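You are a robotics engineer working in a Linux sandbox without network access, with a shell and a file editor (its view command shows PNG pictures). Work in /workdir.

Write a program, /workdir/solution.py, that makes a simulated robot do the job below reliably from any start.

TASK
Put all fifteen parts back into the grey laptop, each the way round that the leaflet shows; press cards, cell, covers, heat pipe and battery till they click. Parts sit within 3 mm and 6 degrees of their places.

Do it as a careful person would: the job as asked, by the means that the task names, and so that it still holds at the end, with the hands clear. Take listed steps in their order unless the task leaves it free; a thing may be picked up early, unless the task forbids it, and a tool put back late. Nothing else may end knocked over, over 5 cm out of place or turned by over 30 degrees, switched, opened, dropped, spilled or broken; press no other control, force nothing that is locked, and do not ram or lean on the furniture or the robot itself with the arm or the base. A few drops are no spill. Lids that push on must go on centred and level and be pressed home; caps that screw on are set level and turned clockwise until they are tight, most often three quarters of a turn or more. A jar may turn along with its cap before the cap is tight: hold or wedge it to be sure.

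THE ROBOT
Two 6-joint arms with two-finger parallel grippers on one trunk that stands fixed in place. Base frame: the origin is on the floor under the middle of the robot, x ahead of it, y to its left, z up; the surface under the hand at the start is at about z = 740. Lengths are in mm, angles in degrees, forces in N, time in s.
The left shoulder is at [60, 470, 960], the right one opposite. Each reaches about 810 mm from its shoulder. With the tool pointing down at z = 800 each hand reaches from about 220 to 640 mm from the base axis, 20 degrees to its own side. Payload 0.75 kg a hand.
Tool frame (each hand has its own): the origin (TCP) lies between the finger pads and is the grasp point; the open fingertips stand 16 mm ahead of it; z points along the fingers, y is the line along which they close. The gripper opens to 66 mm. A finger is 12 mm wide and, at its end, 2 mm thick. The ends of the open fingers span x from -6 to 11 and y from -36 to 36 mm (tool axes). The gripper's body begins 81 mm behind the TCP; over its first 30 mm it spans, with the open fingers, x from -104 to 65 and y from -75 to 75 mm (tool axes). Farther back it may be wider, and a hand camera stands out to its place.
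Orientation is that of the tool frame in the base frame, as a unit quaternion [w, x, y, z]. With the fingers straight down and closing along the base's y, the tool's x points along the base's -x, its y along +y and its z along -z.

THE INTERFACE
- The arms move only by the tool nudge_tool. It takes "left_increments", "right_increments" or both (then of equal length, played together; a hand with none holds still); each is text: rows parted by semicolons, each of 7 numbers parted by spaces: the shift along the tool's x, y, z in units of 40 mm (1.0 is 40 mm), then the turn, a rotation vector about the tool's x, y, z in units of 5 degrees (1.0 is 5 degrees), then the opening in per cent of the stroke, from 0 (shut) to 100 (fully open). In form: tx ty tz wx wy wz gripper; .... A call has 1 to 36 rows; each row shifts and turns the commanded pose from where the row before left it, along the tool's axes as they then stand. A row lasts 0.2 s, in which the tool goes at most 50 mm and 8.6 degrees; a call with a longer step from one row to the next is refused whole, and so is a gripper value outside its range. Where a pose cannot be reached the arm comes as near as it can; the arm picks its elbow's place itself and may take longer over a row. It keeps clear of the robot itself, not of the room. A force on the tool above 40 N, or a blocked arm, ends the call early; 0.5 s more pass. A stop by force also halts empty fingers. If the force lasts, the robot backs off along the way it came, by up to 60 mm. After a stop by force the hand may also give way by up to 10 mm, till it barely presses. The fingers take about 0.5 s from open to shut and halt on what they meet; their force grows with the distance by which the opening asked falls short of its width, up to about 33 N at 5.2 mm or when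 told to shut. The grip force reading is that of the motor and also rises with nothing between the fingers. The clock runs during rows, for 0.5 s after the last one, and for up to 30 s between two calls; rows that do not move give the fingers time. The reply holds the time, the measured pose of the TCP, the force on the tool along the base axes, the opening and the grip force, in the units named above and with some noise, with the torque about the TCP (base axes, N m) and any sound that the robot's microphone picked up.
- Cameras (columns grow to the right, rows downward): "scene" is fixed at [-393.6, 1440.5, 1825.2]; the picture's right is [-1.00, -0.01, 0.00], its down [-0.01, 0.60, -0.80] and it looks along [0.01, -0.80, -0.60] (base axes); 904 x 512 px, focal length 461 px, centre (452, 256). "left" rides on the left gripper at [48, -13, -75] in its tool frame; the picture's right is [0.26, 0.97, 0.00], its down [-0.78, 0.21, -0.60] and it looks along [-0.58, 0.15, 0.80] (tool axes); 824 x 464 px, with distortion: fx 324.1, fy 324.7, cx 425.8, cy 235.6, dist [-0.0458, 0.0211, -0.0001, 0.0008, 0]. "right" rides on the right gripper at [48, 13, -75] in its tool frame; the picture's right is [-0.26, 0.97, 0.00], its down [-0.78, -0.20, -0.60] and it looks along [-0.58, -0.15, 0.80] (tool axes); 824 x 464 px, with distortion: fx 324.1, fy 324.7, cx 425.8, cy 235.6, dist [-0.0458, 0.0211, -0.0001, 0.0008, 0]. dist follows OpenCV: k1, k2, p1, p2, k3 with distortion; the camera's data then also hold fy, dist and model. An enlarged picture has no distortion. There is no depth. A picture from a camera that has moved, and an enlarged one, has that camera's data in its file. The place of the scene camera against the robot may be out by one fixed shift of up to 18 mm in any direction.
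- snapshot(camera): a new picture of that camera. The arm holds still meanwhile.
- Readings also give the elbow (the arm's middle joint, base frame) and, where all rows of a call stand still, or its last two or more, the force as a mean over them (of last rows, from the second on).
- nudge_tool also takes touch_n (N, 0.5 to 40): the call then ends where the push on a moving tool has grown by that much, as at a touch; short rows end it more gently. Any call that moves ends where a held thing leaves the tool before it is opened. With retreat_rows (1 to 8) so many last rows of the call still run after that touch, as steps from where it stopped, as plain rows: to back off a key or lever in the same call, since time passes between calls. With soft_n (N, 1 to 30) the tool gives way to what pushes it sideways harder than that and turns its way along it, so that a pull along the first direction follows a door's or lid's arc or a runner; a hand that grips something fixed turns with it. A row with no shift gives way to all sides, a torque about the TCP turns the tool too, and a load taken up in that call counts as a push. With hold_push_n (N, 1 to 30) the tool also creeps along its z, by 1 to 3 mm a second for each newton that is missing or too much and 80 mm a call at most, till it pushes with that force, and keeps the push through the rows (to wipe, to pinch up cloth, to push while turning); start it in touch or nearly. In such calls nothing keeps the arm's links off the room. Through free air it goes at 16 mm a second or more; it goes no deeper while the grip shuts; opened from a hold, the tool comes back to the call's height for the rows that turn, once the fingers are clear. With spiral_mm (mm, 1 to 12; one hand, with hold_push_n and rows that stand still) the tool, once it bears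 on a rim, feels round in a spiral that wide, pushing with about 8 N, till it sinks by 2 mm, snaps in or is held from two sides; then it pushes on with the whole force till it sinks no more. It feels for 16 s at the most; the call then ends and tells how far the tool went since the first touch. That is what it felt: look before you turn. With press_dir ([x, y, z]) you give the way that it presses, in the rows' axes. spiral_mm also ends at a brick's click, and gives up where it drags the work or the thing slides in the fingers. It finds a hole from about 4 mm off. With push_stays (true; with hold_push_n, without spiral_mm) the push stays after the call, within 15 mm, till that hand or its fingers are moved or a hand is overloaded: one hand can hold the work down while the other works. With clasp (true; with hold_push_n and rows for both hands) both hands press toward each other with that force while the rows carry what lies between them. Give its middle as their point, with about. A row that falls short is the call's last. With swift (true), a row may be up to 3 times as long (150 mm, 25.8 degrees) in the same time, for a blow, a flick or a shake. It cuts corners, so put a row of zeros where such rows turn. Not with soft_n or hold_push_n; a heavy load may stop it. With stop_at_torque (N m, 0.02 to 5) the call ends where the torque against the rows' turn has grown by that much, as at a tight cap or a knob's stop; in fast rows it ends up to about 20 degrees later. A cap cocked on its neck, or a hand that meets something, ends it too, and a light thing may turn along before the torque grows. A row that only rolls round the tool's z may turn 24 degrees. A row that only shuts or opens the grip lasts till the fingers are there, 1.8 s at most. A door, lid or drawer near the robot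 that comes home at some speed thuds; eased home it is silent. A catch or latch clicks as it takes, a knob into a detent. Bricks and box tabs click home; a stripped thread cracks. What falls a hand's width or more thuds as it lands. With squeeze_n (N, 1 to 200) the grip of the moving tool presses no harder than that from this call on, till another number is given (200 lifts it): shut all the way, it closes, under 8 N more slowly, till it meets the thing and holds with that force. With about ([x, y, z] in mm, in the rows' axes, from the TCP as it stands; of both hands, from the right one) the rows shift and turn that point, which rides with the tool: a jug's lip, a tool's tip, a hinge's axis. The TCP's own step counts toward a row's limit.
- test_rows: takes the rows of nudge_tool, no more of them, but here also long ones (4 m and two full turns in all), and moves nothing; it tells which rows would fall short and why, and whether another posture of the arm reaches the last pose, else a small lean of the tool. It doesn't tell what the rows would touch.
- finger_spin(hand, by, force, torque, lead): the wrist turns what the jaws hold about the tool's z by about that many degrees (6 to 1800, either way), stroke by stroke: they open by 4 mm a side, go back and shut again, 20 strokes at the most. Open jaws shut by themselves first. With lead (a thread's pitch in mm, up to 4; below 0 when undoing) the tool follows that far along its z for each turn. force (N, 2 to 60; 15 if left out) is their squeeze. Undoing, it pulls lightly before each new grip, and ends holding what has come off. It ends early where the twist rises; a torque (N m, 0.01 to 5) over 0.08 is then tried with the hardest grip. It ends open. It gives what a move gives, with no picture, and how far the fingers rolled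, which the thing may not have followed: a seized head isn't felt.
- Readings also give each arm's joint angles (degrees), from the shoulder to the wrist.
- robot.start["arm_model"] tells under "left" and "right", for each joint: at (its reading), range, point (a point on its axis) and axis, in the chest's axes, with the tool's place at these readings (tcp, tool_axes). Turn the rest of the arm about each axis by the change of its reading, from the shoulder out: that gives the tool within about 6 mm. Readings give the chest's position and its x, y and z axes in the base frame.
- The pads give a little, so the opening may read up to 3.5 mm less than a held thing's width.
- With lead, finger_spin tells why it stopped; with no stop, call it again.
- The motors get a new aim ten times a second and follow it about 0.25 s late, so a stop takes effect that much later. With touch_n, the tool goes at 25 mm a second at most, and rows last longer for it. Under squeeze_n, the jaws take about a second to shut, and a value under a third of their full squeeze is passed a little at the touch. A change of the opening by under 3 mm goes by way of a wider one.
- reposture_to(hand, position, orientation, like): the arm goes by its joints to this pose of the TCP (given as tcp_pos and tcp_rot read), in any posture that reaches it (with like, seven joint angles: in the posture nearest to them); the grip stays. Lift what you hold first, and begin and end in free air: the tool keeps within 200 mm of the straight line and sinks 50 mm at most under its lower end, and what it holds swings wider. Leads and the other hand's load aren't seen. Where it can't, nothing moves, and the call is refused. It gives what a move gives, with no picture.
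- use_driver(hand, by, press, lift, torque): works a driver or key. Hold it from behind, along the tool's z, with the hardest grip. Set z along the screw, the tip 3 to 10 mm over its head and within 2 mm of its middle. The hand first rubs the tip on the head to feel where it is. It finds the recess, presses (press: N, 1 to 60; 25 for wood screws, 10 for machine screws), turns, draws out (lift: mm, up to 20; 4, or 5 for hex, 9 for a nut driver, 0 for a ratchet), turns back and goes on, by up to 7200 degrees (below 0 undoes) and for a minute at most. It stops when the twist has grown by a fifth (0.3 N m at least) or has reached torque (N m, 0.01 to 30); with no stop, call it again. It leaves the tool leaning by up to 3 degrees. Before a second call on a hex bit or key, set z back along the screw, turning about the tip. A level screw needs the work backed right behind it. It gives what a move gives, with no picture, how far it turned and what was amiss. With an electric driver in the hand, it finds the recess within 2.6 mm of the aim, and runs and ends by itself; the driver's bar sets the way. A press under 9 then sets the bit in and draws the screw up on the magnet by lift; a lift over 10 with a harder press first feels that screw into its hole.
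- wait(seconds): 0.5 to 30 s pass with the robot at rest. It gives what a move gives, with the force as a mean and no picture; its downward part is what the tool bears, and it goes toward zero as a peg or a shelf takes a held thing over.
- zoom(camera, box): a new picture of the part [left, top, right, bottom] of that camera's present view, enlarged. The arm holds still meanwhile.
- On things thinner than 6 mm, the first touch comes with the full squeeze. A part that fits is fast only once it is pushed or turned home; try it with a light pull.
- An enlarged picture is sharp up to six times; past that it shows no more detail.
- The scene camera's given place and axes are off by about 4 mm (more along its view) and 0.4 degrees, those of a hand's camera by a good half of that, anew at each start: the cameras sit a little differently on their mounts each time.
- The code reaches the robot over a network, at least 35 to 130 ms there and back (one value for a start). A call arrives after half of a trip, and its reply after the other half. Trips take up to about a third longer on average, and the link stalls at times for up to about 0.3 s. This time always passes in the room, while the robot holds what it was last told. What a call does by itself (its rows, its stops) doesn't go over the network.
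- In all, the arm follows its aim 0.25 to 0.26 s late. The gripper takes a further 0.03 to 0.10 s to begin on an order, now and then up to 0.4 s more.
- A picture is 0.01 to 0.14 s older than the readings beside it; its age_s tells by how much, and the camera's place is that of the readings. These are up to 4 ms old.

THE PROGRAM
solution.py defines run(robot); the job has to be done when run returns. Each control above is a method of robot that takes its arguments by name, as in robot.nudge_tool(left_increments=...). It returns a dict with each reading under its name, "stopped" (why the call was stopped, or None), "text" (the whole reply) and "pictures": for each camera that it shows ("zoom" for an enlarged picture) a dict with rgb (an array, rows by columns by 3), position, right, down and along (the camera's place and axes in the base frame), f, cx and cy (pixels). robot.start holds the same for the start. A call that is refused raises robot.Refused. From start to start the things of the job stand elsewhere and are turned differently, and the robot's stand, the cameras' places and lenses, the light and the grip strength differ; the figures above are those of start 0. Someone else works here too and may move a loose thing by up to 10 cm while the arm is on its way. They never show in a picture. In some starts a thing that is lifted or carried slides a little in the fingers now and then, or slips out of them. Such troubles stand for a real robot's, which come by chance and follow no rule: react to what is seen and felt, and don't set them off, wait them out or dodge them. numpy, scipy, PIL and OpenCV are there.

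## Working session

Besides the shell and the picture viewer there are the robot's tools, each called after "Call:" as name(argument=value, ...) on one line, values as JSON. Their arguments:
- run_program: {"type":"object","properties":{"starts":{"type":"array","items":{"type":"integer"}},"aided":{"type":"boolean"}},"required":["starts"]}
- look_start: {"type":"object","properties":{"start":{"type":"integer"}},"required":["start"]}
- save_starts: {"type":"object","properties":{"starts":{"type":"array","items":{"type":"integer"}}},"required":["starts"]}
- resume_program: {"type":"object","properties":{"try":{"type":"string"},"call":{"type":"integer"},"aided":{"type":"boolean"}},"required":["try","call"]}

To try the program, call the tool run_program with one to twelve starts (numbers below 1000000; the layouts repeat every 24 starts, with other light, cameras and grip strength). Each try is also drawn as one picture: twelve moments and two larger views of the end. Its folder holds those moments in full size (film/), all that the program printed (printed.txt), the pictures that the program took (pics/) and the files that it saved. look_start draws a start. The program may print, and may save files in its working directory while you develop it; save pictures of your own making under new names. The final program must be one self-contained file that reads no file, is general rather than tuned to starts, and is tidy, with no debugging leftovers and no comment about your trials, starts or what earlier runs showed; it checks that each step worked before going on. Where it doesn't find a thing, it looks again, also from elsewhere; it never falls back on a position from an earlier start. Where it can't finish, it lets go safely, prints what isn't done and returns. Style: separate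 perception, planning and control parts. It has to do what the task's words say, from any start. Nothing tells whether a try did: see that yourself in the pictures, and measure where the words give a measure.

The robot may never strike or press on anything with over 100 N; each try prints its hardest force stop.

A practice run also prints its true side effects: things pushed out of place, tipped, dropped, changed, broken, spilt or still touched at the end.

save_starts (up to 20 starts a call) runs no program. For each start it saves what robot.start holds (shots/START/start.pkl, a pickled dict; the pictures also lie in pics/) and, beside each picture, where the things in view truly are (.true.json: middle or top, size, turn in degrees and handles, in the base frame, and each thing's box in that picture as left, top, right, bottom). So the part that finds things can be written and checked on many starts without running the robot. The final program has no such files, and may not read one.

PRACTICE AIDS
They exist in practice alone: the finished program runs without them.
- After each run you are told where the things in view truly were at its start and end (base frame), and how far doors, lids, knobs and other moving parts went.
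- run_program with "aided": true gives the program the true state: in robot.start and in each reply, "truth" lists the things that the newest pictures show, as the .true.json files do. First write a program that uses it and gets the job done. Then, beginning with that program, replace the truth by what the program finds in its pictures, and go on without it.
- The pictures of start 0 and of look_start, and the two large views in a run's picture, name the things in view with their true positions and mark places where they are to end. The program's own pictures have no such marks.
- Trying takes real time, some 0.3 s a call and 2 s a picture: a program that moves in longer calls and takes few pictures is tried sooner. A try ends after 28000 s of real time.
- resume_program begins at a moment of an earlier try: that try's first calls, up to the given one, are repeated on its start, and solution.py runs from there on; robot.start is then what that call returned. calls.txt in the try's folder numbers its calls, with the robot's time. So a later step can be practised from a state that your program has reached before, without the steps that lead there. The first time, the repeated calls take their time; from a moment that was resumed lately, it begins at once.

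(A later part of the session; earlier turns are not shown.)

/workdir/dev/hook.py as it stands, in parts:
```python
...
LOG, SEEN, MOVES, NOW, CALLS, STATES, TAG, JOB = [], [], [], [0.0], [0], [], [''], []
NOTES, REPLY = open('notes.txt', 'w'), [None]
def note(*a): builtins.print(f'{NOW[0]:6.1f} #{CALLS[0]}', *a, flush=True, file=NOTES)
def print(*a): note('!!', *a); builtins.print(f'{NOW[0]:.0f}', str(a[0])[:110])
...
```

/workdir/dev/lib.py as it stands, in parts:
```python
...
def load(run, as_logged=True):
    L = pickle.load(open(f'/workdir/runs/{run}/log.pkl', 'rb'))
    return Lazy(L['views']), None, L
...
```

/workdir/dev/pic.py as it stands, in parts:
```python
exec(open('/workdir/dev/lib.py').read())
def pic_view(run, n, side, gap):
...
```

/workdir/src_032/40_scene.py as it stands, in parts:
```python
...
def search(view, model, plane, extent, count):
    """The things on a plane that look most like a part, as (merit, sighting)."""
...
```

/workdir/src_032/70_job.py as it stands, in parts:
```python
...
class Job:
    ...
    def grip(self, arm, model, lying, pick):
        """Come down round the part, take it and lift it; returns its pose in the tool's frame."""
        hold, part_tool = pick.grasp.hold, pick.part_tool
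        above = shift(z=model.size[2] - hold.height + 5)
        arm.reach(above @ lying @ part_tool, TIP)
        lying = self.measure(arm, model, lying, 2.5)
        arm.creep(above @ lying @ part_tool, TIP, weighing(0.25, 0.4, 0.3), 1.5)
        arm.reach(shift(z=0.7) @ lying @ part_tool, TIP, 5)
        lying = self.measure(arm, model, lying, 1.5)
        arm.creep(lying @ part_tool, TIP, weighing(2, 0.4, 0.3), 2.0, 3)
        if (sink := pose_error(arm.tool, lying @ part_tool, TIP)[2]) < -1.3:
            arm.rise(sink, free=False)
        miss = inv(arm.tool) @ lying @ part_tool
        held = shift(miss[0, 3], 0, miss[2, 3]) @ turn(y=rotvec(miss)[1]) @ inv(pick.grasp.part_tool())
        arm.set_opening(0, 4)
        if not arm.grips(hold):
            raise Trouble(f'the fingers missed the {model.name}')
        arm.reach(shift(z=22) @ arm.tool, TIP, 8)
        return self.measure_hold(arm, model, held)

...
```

View /tmp/b.png

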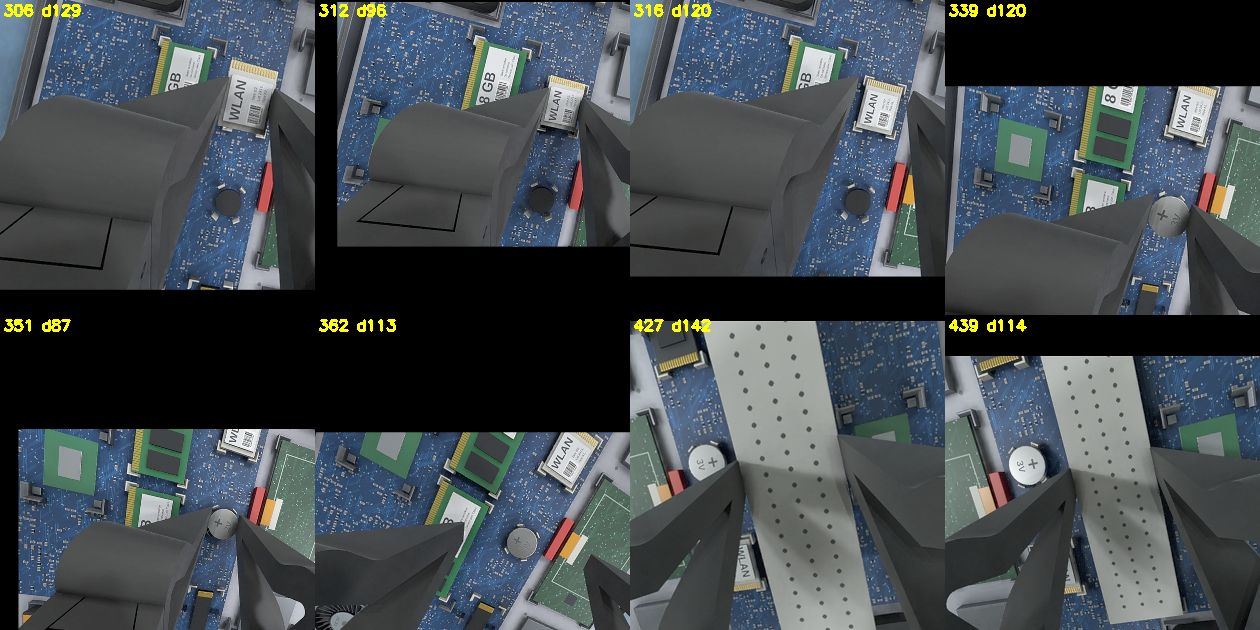

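View /tmp/a.png

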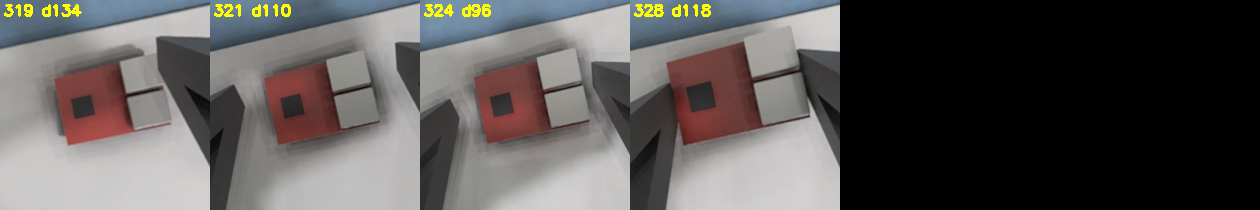

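```bash
cd /workdir; export OMP_NUM_THREADS=1; python dev/at.py 032_start148 560 -88 756 50 328 440 24
```

```text
[331, 339, 342, 353, 355, 365, 367, 379, 381, 394, 396, 405]
```

View /tmp/a.png

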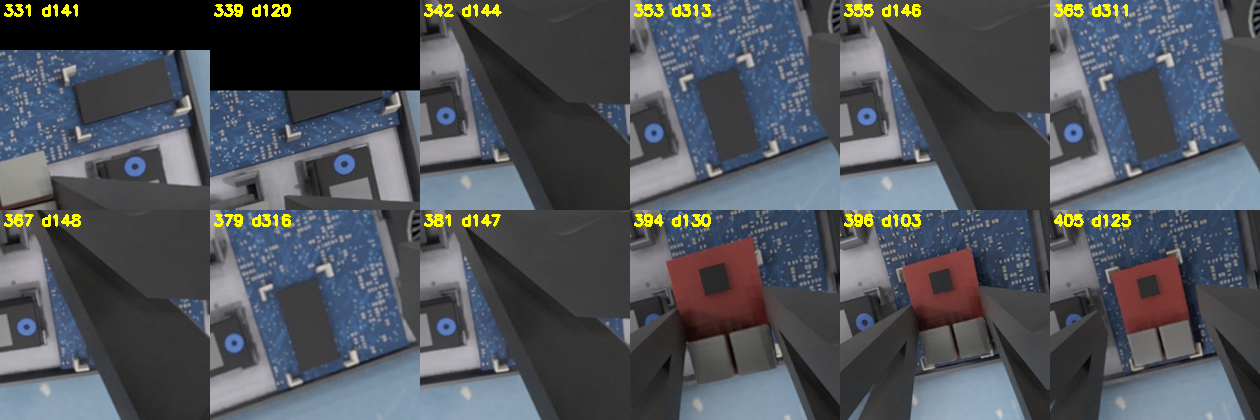

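```bash
cd /workdir; export OMP_NUM_THREADS=1; cat > dev/seq.py <<'EOF'
"seq.py RUN_startN first last [x0 y0 x1 y1] -> /tmp/a.png: the zoom pictures in that span"
import sys, glob, cv2, numpy as np
run, lo, hi = sys.argv[1], int(sys.argv[2]), int(sys.argv[3]); x0, y0, x1, y1 = map(int, sys.argv[4:8]) if len(sys.argv) > 4 else (270, 130, 585, 340)
tiles = []
for n in range(lo, hi + 1):
    for f in glob.glob(f'/workdir/runs/{run}/pics/{n:03d}_zoom.png'):
        t = cv2.imread(f)[y0:y1, x0:x1]; t = cv2.resize(t, (315, int(315 * t.shape[0] / t.shape[1])), interpolation=cv2.INTER_AREA)
        t = (255 * (t / 255) ** 0.75).astype('u1'); cv2.putText(t, str(n), (3, 15), 0, 0.5, (0, 255, 255), 2); tiles.append(t)
tiles = tiles[:20]
while len(tiles) % 4: tiles.append(0 * tiles[0])
cv2.imwrite('/tmp/a.png', np.vstack([np.hstack(tiles[k:k + 4]) for k in range(0, len(tiles), 4)]))
EOF
python dev/seq.py 032_start148 333 393
```

```text
(no output)
```

View /tmp/a.png

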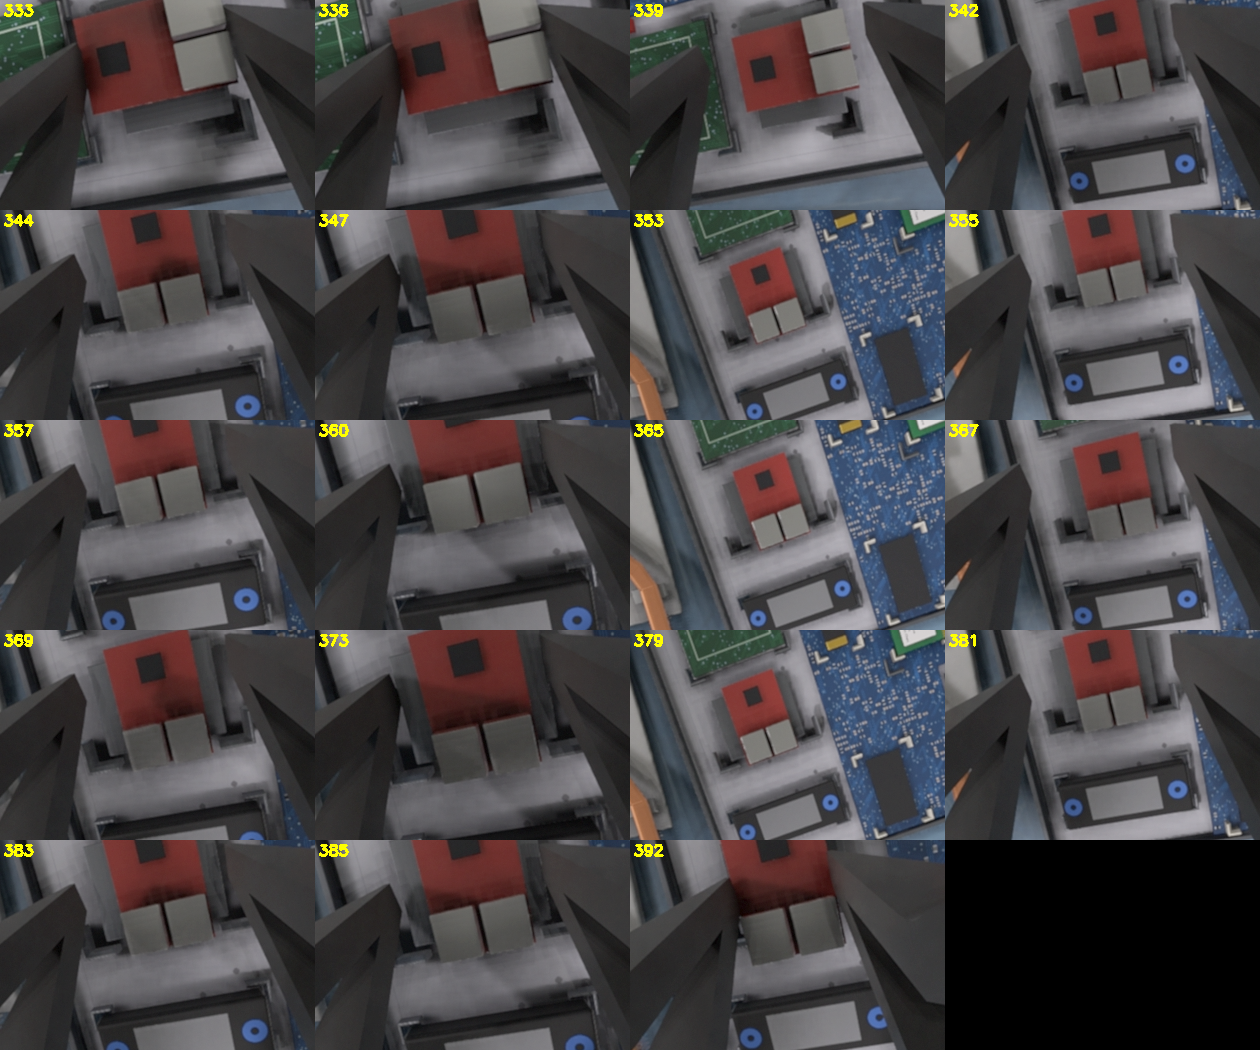

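```bash
cd /workdir; export OMP_NUM_THREADS=1; cat > /tmp/m.py <<'EOF'
import glob, re, pickle
exec(open('/workdir/dev/lib.py').read())
for f in sorted(glob.glob('/workdir/runs/0[23]*_start*/notes.txt')):
    lines = open(f).read().split('\n'); L = None
    for k, l in enumerate(lines):
        if 'fingers missed' in l and 'rim' not in l:
            try: L = L or pickle.load(open(f.replace('notes.txt', 'log.pkl'), 'rb'))
            except Exception: break
            c = int(re.search(r'#(\d+)', l).group(1)); m = [m for m in L['moves'] if m['call'] == c]
            p = next(x for x in lines[k::-1] if 'PICK' in x); cr = next(x for x in lines[k::-1] if 'creep' in x)
            print(f.split('/')[3], re.sub(' +', ' ', p.split('PICK')[1])[:95], '| gap', m and m[0]['gap'], re.sub(' +', ' ', cr.split('->')[1]))
EOF
python /tmp/m.py | tail -45; grep -n "Hold(" src/10_models.py | cut -c1-150; sed -n '/^class Hold/,/^$/p' src/10_models.py
```

```text
021_start78  memory module [384. 41. 754.] left cost 2.4 pitch 27 spin 0 width 30 at [3. 0. 1.] | gap 44.0  [ 0. -0.4 0.4 -0.1 0.4 0.1] 1.0
026_start48  clock cell [426. 46. 758.] right cost 0.4 pitch 27 spin 120 width 20 at [3. 0. 1.] | gap 24.6  [ 0.1 0.6 0.9 0.3 -0.2 -0. ] 1.9
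026_start52  port board [502. -19. 755.] right cost 2.3 pitch 27 spin 0 width 30 at [-3. 0. 1.] | gap 43.8  [ 0.1 0.2 -0.1 -0.1 -0. 0.1] 0.4
026_start52  port board [504. -19. 757.] right cost 2.7 pitch 32 spin 0 width 30 at [-1. 0. 2.] | gap 43.9  [ 0.9 1.5 0.9 -0.4 -0.5 -0.1] 2.5
026_start52  clock cell [635. 305. 746.] left cost 1.4 pitch 27 spin 90 width 20 at [3. 0. 1.] | gap 15.0  [-3.8 -0.6 -6. -1.1 3. -2. ] 12.7
026_start65  wireless card [ 485. -114. 756.] right cost 0.6 pitch 27 spin 0 width 30 at [0. 3. 1.] | gap 34.1  [-1.2 -0.5 -0.7 -0. 0.2 -0. ] 2.0
027_start48  upturned memory module [ 503. -411. 746.] right cost 0.7 pitch 35 spin 0 width 30 at [-4. 0. 2 | gap 14.8  [-1.7 -0.6 -4.4 0.1 0.5 -1.1] 9.0
027_start48  upturned memory module [ 504. -416. 745.] right cost 1.9 pitch 35 spin 0 width 30 at [6. 0. 2. | gap 17.0  [-2.4 -1.2 -4.1 -0.7 1.7 -1.2] 8.7
027_start52  port board [500. -15. 755.] right cost 2.5 pitch 27 spin 0 width 30 at [-3. 0. 1.] | gap 44.2  [-0.4 -1.4 0.4 0.6 0.6 0.5] 1.7
027_start53  upturned memory module [ 556. -479. 740.] right cost 2.7 pitch 32 spin 0 width 30 at [-16. 0.  | gap 0.0  [-2.7 -0.5 -3.8 2.3 0.5 1.9] 8.2
027_start54  memory module [375. -3. 754.] left cost 1.5 pitch 14 spin 0 width 30 at [2. 0. 0.] | gap 43.6  [ 0.1 0.4 -0.4 1.3 -0.8 0. ] 1.1
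027_start54  upturned drive card [524. 519. 743.] left cost 0.3 pitch 35 spin 0 width 22 at [-8. 0. 2.] | gap 11.8  [-3.7 -0.1 -4.9 -3.9 -1.4 0. ] 10.6
027_start61  memory module [450. 80. 754.] left cost 1.3 pitch 14 spin 0 width 30 at [2. 0. 0.] | gap 43.7  [-0.3 -0.2 0.3 2.1 -0.2 0. ] 1.1
027_start61  upturned memory module [ 711. -322. 740.] right cost 1.1 pitch 32 spin 0 width 30 at [4. 0. 2. | gap 0.0  [-1.9 0.9 -3.6 -0.9 1.5 0.6] 7.5
027_start61  upturned memory module [ 678. -296. 740.] right cost 5.8 pitch 32 spin -24 width 30 at [-4. 0. | gap 0.0  [-4.9 0.1 -8. 1.6 2.1 2.6] 16.8
027_start61  upturned memory module [ 670. -297. 742.] right cost 4.4 pitch 35 spin -12 width 30 at [6. 0.  | gap 0.1  [-1.6 0.5 -6.7 0.3 2.3 2.2] 13.5
027_start61  upturned memory module [ 680. -299. 740.] right cost 7.2 pitch 32 spin -24 width 30 at [-14. 0 | gap 0.1  [-2.8 0.4 -7.4 -1.6 2.3 1.5] 15.1
027_start63  memory module [428. 2. 754.] left cost 1.5 pitch 27 spin 0 width 30 at [3. 0. 1.] | gap 43.6  [-0.3 -0.6 -0.6 0.2 -0.2 -0.2] 1.4
027_start63  upturned clock cell [567. 541. 746.] left cost 0.3 pitch 35 spin 210 width 20 at [4. 0. 2.] | gap 1.9  [-3.3 0.1 -4.5 2.3 0.6 2.8] 9.8
027_start63  clock cell [564. 539. 746.] left cost 1.9 pitch 14 spin 150 width 20 at [2. 0. 0.] | gap 7.0  [-2.9 -1.2 -5.1 -0.4 5.2 -1.1] 10.8
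028_start52  port board [502. -18. 755.] right cost 2.4 pitch 27 spin 0 width 30 at [-3. 0. 1.] | gap 44.1  [ 0.9 -0.8 0.4 -0. -0.2 -0.4] 1.5
028_start58  memory module [429. -49. 754.] left cost 2.1 pitch 27 spin 0 width 30 at [3. 0. 1.] | gap 43.9  [-0.5 -0.8 -0.2 -1.2 1.5 -1.4] 1.3
028_start58  memory module [ 691. -378. 743.] right cost 5.0 pitch 32 spin 0 width 30 at [6. 0. 2.] | gap 24.9  [-1. 0.6 -3.4 -4. -1.8 -2.3] 7.1
028_start61  memory module [452. 77. 754.] left cost 1.7 pitch 21 spin 0 width 30 at [-17. 0. 1.] | gap 43.7  [-0.3 -0.8 0.8 0.3 0.4 -0.4] 1.9
028_start69  clock cell [693. 519. 749.] left cost 3.9 pitch 27 spin 330 width 20 at [-3. 0. 1.] | gap 1.9  [ 0.5 0.1 -1.6 -2.1 -1.2 -2.1] 3.4
028_start69  clock cell [480. 211. 748.] left cost 2.6 pitch 21 spin 0 width 20 at [3. 0. 1.] | gap 0.0  [-3.4 0. -5. 1.3 1.8 -1.3] 10.6
94:    block(-38.8, -30.45, -4.15, 4.15, 2.4, 3.2, BLACK)], [Hold(54, 28, -0.8)], back=(160, 160, 166))
98:    [Hold(24, 12, 4, 90), Hold(62, 0, 4, cost=4)], 180)
103:    disc(0, -2.05, 9, 9.1, 9.2, (185, 198, 208))], [Hold(54, 0, 4), Hold(54, 0, 4, 90)])
107:    block(-4, 32.25, -11.05, 7, 3.8, 3.9, WHITE)], [Hold(30, 20, -1)])
111:    [Hold(30, 6, -1), Hold(44, 0, -1, 90)])
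114:    block(11.15, 15, -10.1, 10.1, 2.4, 2.5, (182, 170, 125))], [Hold(22, 0, -1), Hold(30, 0, -1, 90)])
115:CELL = Model('clock cell', (20, 20, 3.2), [disc(0, 0, 10, 0, 3.2, (140, 141, 142))], [Hold(20, 0, -1)], 0, blank=0.027)
118:    block(36.5, 40, -10.3, 10.3, 2.4, 2.5, GOLD)], [Hold(22, 10, -1, middle=(-4, 0))])
122:    [Hold(40, 50, 3)], 180, (6.4, 0), blank=0.18)
125:    *[block(-33, 33, y - 1, y + 1, 5, 5.01, BLUE) for y in (-10, -5, 0, 5, 10)]], [Hold(22, 10, 0)], 180, (0, 5))
131:    [Hold(36, 6, -0.8), Hold(10, 24, 3.2, cost=1, rolls=True)])
134:    block(35.55, 89.65, -21.7, 9.25, 8.8, 8.9, (195, 197, 198))], [Hold(56, 0, 3)])
151:    [Hold(4, 20, -0.5, middle=(x, -116.5)) for x in (-95, 95)])
class Hold:
    """Two opposite sides by which a part can be gripped."""
    width: float
    span: float             # how far from their middle
    height: float           # of the fingertips over the part's foot
    heading: float = 0.0    # the direction in which the sides run
    middle: tuple = (0.0, 0.0)
    cost: float = 0.0
    rolls: bool = False     # whether it is a bar that rolls into line between the jaws
```

```bash
cd /workdir; sed -n 1,12p src/10_models.py; sed -n 104,175p src/10_models.py | cut -c1-140; grep -n -B14 -A3 "fingers missed the port" runs/028_start52/notes.txt | grep -v laptop | cut -c1-170; grep -n -B14 -A1 "fingers missed the mem" runs/027_start63/notes.txt | grep -v laptop | cut -c1-170
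```

```text
# ---------------------------------------------------------------- models

BLACK, GREY, PALE, WHITE = (44, 44, 46), (120, 122, 125), (178, 178, 174), (215, 215, 218)
GOLD, ORANGE, RED, COPPER = (180, 155, 75), (205, 135, 48), (168, 58, 54), (182, 116, 74)
GREEN, DARK_GREEN, BLUE, NAVY = (56, 106, 71), (48, 77, 58), (35, 72, 124), (48, 78, 130)


@dataclass
class Prism:
    """An upright piece of one colour with a convex, anticlockwise outline."""
    outline: np.ndarray
MEMORY = Model('memory module', (70, 30, 4), [
    block(-35, 35, -15, 15, 0, 2.4, GREEN), block(-34.3, 34.3, 11.2, 15, 2.4, 2.5, GOLD),
    block(-31.2, -21.15, -11, 7.1, 2.4, 3.6, BLACK), block(-18.1, -8.05, -11, 7.1, 2.4, 3.6, BLACK),
    block(-4, 32.25, -11.05, 7, 3.8, 3.9, WHITE)], [Hold(30, 20, -1)])
PORT_BOARD = Model('port board', (44, 30, 8), [
    block(-22, 22, -15, 15, 0, 2.4, RED), block(-16.65, -7.65, -4.5, 4.5, 2.4, 3.4, BLACK),
    *[block(6.5, 21.4, s * 1.05, s * 13.95, 2.4, 8.1, (150, 150, 148)) for s in (-1, 1)]],
    [Hold(30, 6, -1), Hold(44, 0, -1, 90)])
WIRELESS = Model('wireless card', (30, 22, 4), [
    block(-15, 15, -11, 11, 0, 2.4, (190, 186, 172)), block(-12.25, 8.3, -9.3, 9.3, 2.4, 4.2, WHITE),
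    block(11.15, 15, -10.1, 10.1, 2.4, 2.5, (182, 170, 125))], [Hold(22, 0, -1), Hold(30, 0, -1, 90)])
CELL = Model('clock cell', (20, 20, 3.2), [disc(0, 0, 10, 0, 3.2, (140, 141, 142))], [Hold(20, 0, -1)], 0, blank=0.027)
DRIVE = Model('drive card', (80, 22, 4), [
    block(-40, 40, -11, 11, 0, 2.4, BLACK), block(-37.05, 15.2, -9.6, 9.6, 3.9, 4, WHITE),
    block(36.5, 40, -10.3, 10.3, 2.4, 2.5, GOLD)], [Hold(22, 10, -1, middle=(-4, 0))])
SHIELD = Model('shield', (160, 40, 8), [
    block(-80, 80, -20, 20, 0, 8, PALE),
    *[disc(6.4 * k, y, 0.9, 8, 8.01, BLACK) for k in range(-11, 12) for y in (-10, 0, 10)]],
    [Hold(40, 50, 3)], 180, (6.4, 0), blank=0.18)
SPREADER = Model('heat spreader', (66, 22, 5), [
    block(-33, 33, -11, 11, 0, 5, (10, 35, 80)),
    *[block(-33, 33, y - 1, y + 1, 5, 5.01, BLUE) for y in (-10, -5, 0, 5, 10)]], [Hold(22, 10, 0)], 180, (0, 5))
PIPE_LINE = [(30.2, 0), (40.2, 3), (66.7, 24), (77.7, 27.6), (146, 27.6)]
PIPE_ENDS = [(-146, 27.6, 6.4), (146, 27.6, 6.4)]
HEAT_PIPE = Model('heat pipe', (293, 52, 10), [
    block(-22, 22, -18, 18, 0, 3, COPPER),
    *strip([(-x, y) for x, y in PIPE_LINE[::-1]] + PIPE_LINE, 9.7, 4.6, 8.2, COPPER)],
    [Hold(36, 6, -0.8), Hold(10, 24, 3.2, cost=1, rolls=True)])
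BATTERY = Model('battery', (196, 56, 9), [
    block(-98.4, 98.4, -28, 28, 0, 8.8, BLACK), block(-15.15, 15.15, 18.7, 27.8, 8.8, 9.3, RED),
    block(35.55, 89.65, -21.7, 9.25, 8.8, 8.9, (195, 197, 198))], [Hold(56, 0, 3)])

FLOOR, PAD = -2.3, 1.95
LAPTOP = Model('laptop', (340, 241, 20), [
    block(-165, 165, -112, 112, FLOOR, FLOOR, (190, 190, 200), None),
    block(-167.1, 167.1, -32.7, 34.5, FLOOR, 0, NAVY), block(-86.6, 86.6, 30, 109.3, FLOOR, 0, NAVY),
    block(-48, 48, -97, -43, FLOOR, FLOOR + 0.1, (62, 62, 64)), block(-15, 15, -39.7, -33.7, FLOOR, 3.6, RED),
    block(-15, 15, 64, 90, 0, 0.5, (55, 135, 85)), block(-8.1, 8.1, 71.3, 82.6, 0.5, 1.1, (160, 162, 168)),
    block(-143, -66.6, -21.65, -9.7, 0, PAD, BLACK), block(-71.1, -66.75, -21.4, -9.9, PAD, PAD + 0.1, GOLD),
    block(33.3, 59.4, -21.65, -9.7, 0, PAD, BLACK), block(54.8, 59.1, -21.4, -9.9, PAD, PAD + 0.1, GOLD),
    disc(-14.1, -15.6, 8.15, 0, PAD, BLACK), block(122, 162, -19.6, 0.5, 0, PAD, BLACK),
    *[prism for s in (-1, 1) for prism in (
        disc(s * 121, 64.85, 18.9, FLOOR, FLOOR + 0.1, BLACK),
        block(s * 129, s * 145, -92, -52, FLOOR, FLOOR + 0.1, BLACK),
        block(s * 62.4, s * 96.9, -92.2, -45.9, FLOOR, 2.4, GREY),
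        block(s * 6.35, s * 72.3, 18.65, 38.7, 0, PAD, BLACK),
        block(s * 9.1, s * 69.5, 38.7, 42.7, PAD, PAD + 0.1, GOLD))]],
    [Hold(4, 20, -0.5, middle=(x, -116.5)) for x in (-95, 95)])

LAPTOP_RIM = [block(-170, 170, s * 114.5, s * 119, FLOOR, 11, GREY) for s in (-1, 1)] + [
    block(s * 165, s * 170, -120, 120, FLOOR, 11, GREY) for s in (-1, 1)]
# The white boards on which the parts are laid out, to the left and to the right of the laptop.
BOARDS = [Model('board', (width, 320, 5), [block(-width / 2, width / 2, -160, 160, 0, 5, PALE)], period=180)
          for width in (236, 216)]
# The room to leave for the pen cup and the calendar that stand behind the laptop.
NEIGHBOURS = [block(-440, -315, 300, 420, 0, 150, GREY),
              Prism(np.array([[323, 322], [461, 285], [492, 400], [354, 437]]), 0, 160, GREY)]


@dataclass(eq=False)
class Bay:
    """A part's place in the laptop."""
    model: Model
    seat: np.ndarray        # the pose of the part there, in the laptop's frame
    guides: list            # the posts that stand round it
    clicks: bool = True     # whether a catch takes the part


def corner_guides(x, y, half_x, half_y, length, top):
    return [block(x + a * (half_x - length), x + a * (half_x + 3), y + b * (half_y - length), y + b * (half_y + 3),
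                  FLOOR, top, GREY) for a in (-1, 1) for b in (-1, 1)]

285- 595.9 #340     off [-0.86  0.23  1.44] [-1.1  -1.48 -0.03]
286- 595.9 #340   landed [-0.86  0.23  1.44] [-1.1  -1.48 -0.03] 
287- 599.8 #343     sight 106 0.87 251 [0.49 1.26 0.94] [ 0.17 -0.67  0.31] at [502.3 -18.4 754.7] tilt 0.6
289- 599.8 #343   LIES port board [-0.94  0.6   0.89] [ 0.13 -0.48  0.36] 
290- 599.8 #343 PICK port board [502. -18. 755.] right cost 2.4 pitch 27 spin 0 width 30 at [-3.  0.  1.]
291- 610.6 #346     sight 107 0.90 246 [ 0.41 -0.45  0.14] [-0.06 -0.27 -0.26] at [502.7 -18.9 754.7] tilt 0.8
292- 610.6 #346     sight 107 0.54 248 [ 0.48 14.69 -0.12] [ 0.32 -0.87 -0.57] at [502.8  -3.7 754.5] tilt 0.4
294- 612.7 #348     sight 108 0.87 252 [ 0.14 -0.03  0.17] [ 0.24 -0.3   0.1 ] at [502.9 -18.9 754.9] tilt 1.1
295- 612.7 #348     creep 0 [-0.9  0.6 -2.6 -0.5  0.4  0.3] -> [-0.9  0.6 -2.6 -0.5  0.4  0.3] 1.3
296- 614.5 #350     sight 109 0.85 252 [-0.18 -0.14 -0.28] [-0.02  0.06 -0.12] at [502.7 -19.  754.6] tilt 1.0
297- 614.5 #350     creep 0 [ 0.9 -0.8  0.4 -0.  -0.2 -0.4] -> [ 0.9 -0.8  0.4 -0.  -0.2 -0.4] 1.5
298: 616.4 #351 !! port board: the fingers missed the port board
299- 622.2 #355    discover [110] 1 [('port board', 504, -18, -90)] missing []
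300- 622.2 #355 PICK port board [504. -18. 756.] right cost 2.6 pitch 27 spin 0 width 30 at [3. 0. 1.]
301- 627.2 #357     sight 111 0.89 251 [-0.91 -0.74 -1.27] [ 0.16 -0.17  0.11] at [502.8 -18.6 755.2] tilt 1.1
209- 436.9 #245     off [ 1.02 -0.56  1.95] [ 0.45 -0.79  0.25]
210- 436.9 #245   landed [ 1.02 -0.56  1.95] [ 0.45 -0.79  0.25] 
211- 440.4 #248     sight 89 0.98 475 [-0.56 -0.75  0.18] [-0.05 -0.25  0.12] at [427.5   2.2 752.3] tilt 0.8
213- 440.4 #248   LIES memory module [ 1.11 -0.58  0.71] [-0.09  0.03  0.12] 
214- 440.4 #248 PICK memory module [428.   2. 754.] left cost 1.5 pitch 27 spin 0 width 30 at [3. 0. 1.]
215- 453.3 #251     sight 90 0.96 491 [ 0.5   1.68 -1.04] [ 0.29 -0.27  0.18] at [428.1   3.9 753.4] tilt 0.3
216- 453.3 #251     sight 90 0.45 489 [-3.32  1.54 -1.26] [-0.4  -0.13  0.17] at [424.3   3.7 753.1] tilt 0.3
218- 455.5 #253     sight 91 0.97 494 [-0.17  0.26  0.02] [0.2  0.   0.09] at [427.9   4.1 753.4] tilt 0.5
219- 455.5 #253     creep 0 [-0.5  0.6 -1.2 -0.1  0.3  0.6] -> [-0.5  0.6 -1.2 -0.1  0.3  0.6] 0.8
220- 457.2 #255     sight 92 0.96 495 [-0.01 -0.11 -0.02] [-0.15  0.04 -0.05] at [427.9   4.  753.4] tilt 0.3
221- 459.5 #257     creep 2 [-0.2  1.3 -0.8  0.5  0.2  0.1] -> [-0.3 -0.6 -0.6  0.2 -0.2 -0.2] 1.4
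222: 461.2 #258 !! memory module: the fingers missed the memory module
223- 466.6 #262    discover [93] 1 [('memory module', 429, 4, -89)] missing []
```

```bash
cd /workdir; sed -n '/^class Scene/,$p' src/40_scene.py
```

```text
class Scene:
    """What is known of the laptop, the parts in it and the parts that are still loose."""

    def __init__(self, laptop):
        self.laptop = laptop
        self.first_place = self.level
        self.leaflet = self.level @ shift(0, 175, TABLE - LAPTOP_LEVEL)
        self.loose, self.seated = [], {}    # seated: for each filled bay, the part's pose in the laptop's frame
        self.doubted = []                   # finds that could not be picked up
        self.stands = []                    # the thin parts as they lay at first, each on a little stand
        self.boards = []

    def surroundings(self):
        """The corners of the blocks to keep clear of behind the laptop: its neighbours, and the leaflet in steps."""
        steps = [block(-LEAFLET_HALF - 6, LEAFLET_HALF + 6, share * LEAFLET_LEAN - 6, 200,
                       0, (share + 0.03) * LEAFLET_RISE, WHITE) for share in np.arange(0, 1, 0.03)]
        return ([apply(self.first_place, prism.corners()) for prism in NEIGHBOURS]
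                + [apply(self.leaflet, step.corners()) for step in steps])

    @property
    def level(self):
        """The laptop's pose on the level table; the measured one carries the errors of the arm that saw it."""
        return shift(*self.laptop[:2, 3], LAPTOP_LEVEL) @ turn(z=yaw_of(self.laptop))

    def settled(self, measured, least_tilt=LEANING):
        """A part's measured pose as it counts for planning."""
        if self.in_laptop(measured[:3, 3]):
            return self.level @ inv(self.laptop) @ measured
        lying = measured if tilt_of(measured) > least_tilt else levelled(measured)
        return pose([*measured[:2, 3], np.clip(measured[2, 3] + 2, TABLE, PEDESTAL)], lying[:3, :3])

    def laptop_prisms(self):
        return LAPTOP.prisms + [prism.moved(lying) for bay, lying in self.seated.items() for prism in bay.model.prisms]

    def parts(self, kind):
        """The parts of a kind whose places are known, seated or loose."""
        seated = [Part(bay.model, self.laptop @ lying) for bay, lying in self.seated.items()]
        return [part for part in seated + self.loose if part.model.kind is kind]

    def missing(self, kind):
        return sum(bay.model is kind for bay in BAYS) - len(self.parts(kind))

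    def wanted(self):
        """The kinds of part that are missing."""
        return [model for model in dict.fromkeys(bay.model for bay in BAYS) if self.missing(model) > 0]

    def in_laptop(self, position):
        return (np.abs(apply(inv(self.laptop), position)[:2]) < np.array(LAPTOP.size[:2]) / 2).all()

    def covers(self):
        return [(part.model, part.pose) for part in self.loose if self.in_laptop(part.pose[:3, 3])]

    def track_laptop(self, view, covers):
        """Measure the laptop anew in a close picture."""
        seen = fit(view, self.laptop_prisms(), self.level, (3, 3, 2, 0.5, 0.5, 0.8), 9, covers + self.covers())
        unmoved = norm(seen.pose[:3, 3] - self.laptop[:3, 3]) < 3
        if seen.support < (0.75 * TRUSTED if unmoved else TRUSTED) or seen.length < 60:
            raise Trouble('the laptop is not where it should be')
        self.laptop = seen.pose

    def decoy(self, part):
        """Whether a find is a thing that only looks like the part: a fan's hub, a bare stand or an empty bay."""
        hubs = [fan.pose for fan in self.parts(FAN) if part.model.kind is CELL]
        bays = [self.laptop @ bay.seat for bay in BAYS if bay.model is part.model.upright]
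        return (any(norm((place - part.pose)[:2, 3]) < 13 for place in hubs + bays)
                or any(overlap(part, first) for first in self.stands if part.model.upright is WIRELESS))

    def credit(self, part):
        """What a part's place adds to the merit of its sighting; what is off the table or in the leaflet is none."""
        u, v, _ = apply(inv(self.first_place), part.pose[:3, 3])
        across, beyond, _ = apply(inv(self.leaflet), part.pose[:3, 3])
        remote = abs(u) > SIDEWAYS or not -BEFORE < v < BEHIND
        if remote or self.decoy(part) or (abs(across) < LEAFLET_HALF and beyond > 15):
            return -1.0
        return -0.07 * sum(other.model is part.model and overlap(part, other) for other in self.doubted)

    def finds(self, view, model):
        """What may be a part in a wide picture, as (merit, length of its edges, part)."""
        eye, ahead = view.camera[:3, 3], view.camera[:3, :3] @ np.linalg.inv(view.lens) @ [412, 230, 1]
        middle = eye + ahead * (BOARD - eye[2]) / ahead[2]
        plane = shift(*middle[:2], BOARD + 2) @ turn(z=np.degrees(np.arctan2(view.camera[1, 0], view.camera[0, 0])))
        reach = np.minimum(norm(middle - eye) / view.lens[0, 0] * np.array([412, 260]), 450)
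        for value, seen in search(view, model, plane, reach, 2 + 2 * self.missing(model.kind)):
            shown = seen.length / (2 * sum(model.size[:2]))
            if (shown > 0.84 and right_face(view, model, seen.pose)) if model.upright else shown > 0.45:
                part = Part(model, self.settled(seen.pose, 12))
                yield value + self.credit(part), seen.length, part

    def discover(self, views, kinds, last_resort=False):
        """Add the missing parts of these kinds that the pictures show.

        As a last resort also those that the pictures only suggest, and those that lie face down or on another part.
        """
        models = [face for kind in kinds for face in kind.faces] if last_resort else kinds
        finds = [find for view, model in itertools.product(views, models) for find in self.finds(view, model)]
        for value, _, part in sorted(finds, key=lambda find: -find[0] * find[1] ** 0.25):
            model = part.model
            least = UNMISTAKABLE if model.upright else (0.58 if model.period else 0.66) - 0.17 * last_resort
            rivals = self.parts(model.kind) + ([] if last_resort and value > UNMISTAKABLE else self.loose)
            if value > least and self.missing(model.kind) > 0 and not any(overlap(part, other) for other in rivals):
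                self.loose.append(part)
```

```bash
cd /workdir; export OMP_NUM_THREADS=1; python dev/at.py 032_start150 512 -42 756 55 120 590 24; cp /tmp/a.png /tmp/b.png; python dev/at.py 032_start150 513 199 756 55 120 590 24
```

```text
[153, 162, 165, 168, 178, 181, 196, 199, 206, 209, 213, 215, 219, 224, 256, 258, 269, 278, 295, 297, 303, 306, 314, 418, 420, 430, 442, 445, 453, 480]
[126, 136, 139, 141, 146, 149, 226, 235, 243, 335, 344, 381, 395, 397, 401, 404, 466, 468, 473, 475, 477, 478, 495, 522, 530, 586, 588]
```

View /tmp/b.png

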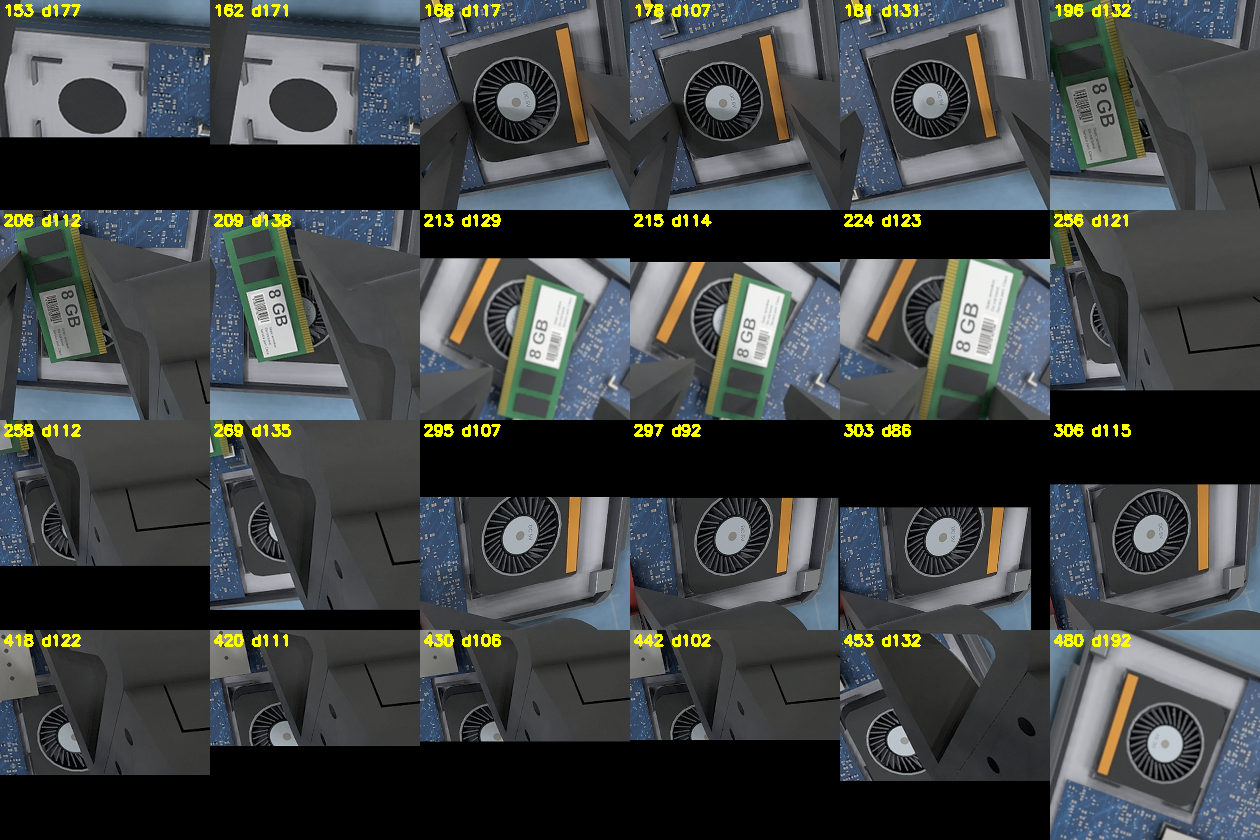

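View /tmp/a.png

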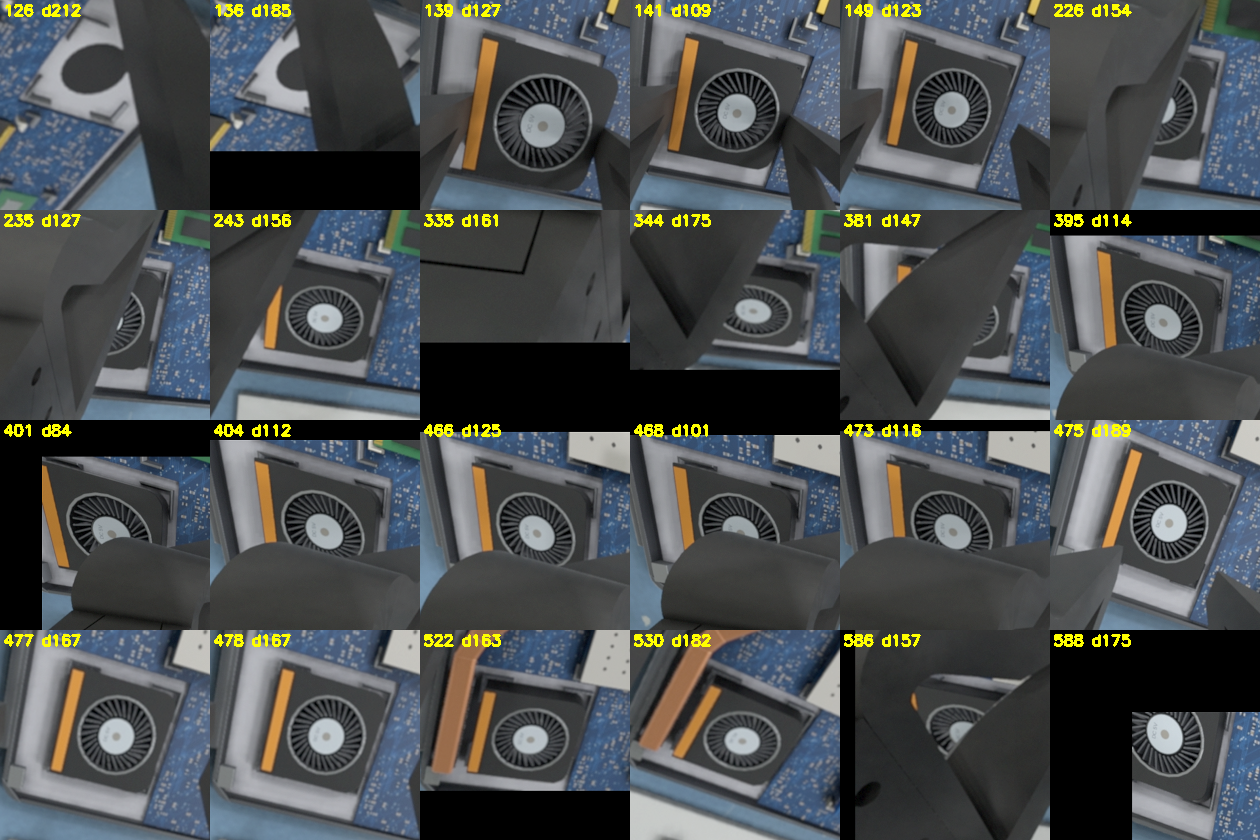

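```bash
cd /workdir; ls runs/032_start150/pics | grep zoom.png | awk -F_ '$1>465 && $1<535' | tr '\n' ' '; python dev/seq.py 032_start150 473 500 0 0 824 464; cp /tmp/a.png /tmp/c.png
```

```text
466_zoom.png 468_zoom.png 473_zoom.png 475_zoom.png 477_zoom.png 478_zoom.png 480_zoom.png 482_zoom.png 484_zoom.png 489_zoom.png 493_zoom.png 495_zoom.png 497_zoom.png 507_zoom.png 518_zoom.png 522_zoom.png 530_zoom.png 532_zoom.png 534_zoom.png 
```

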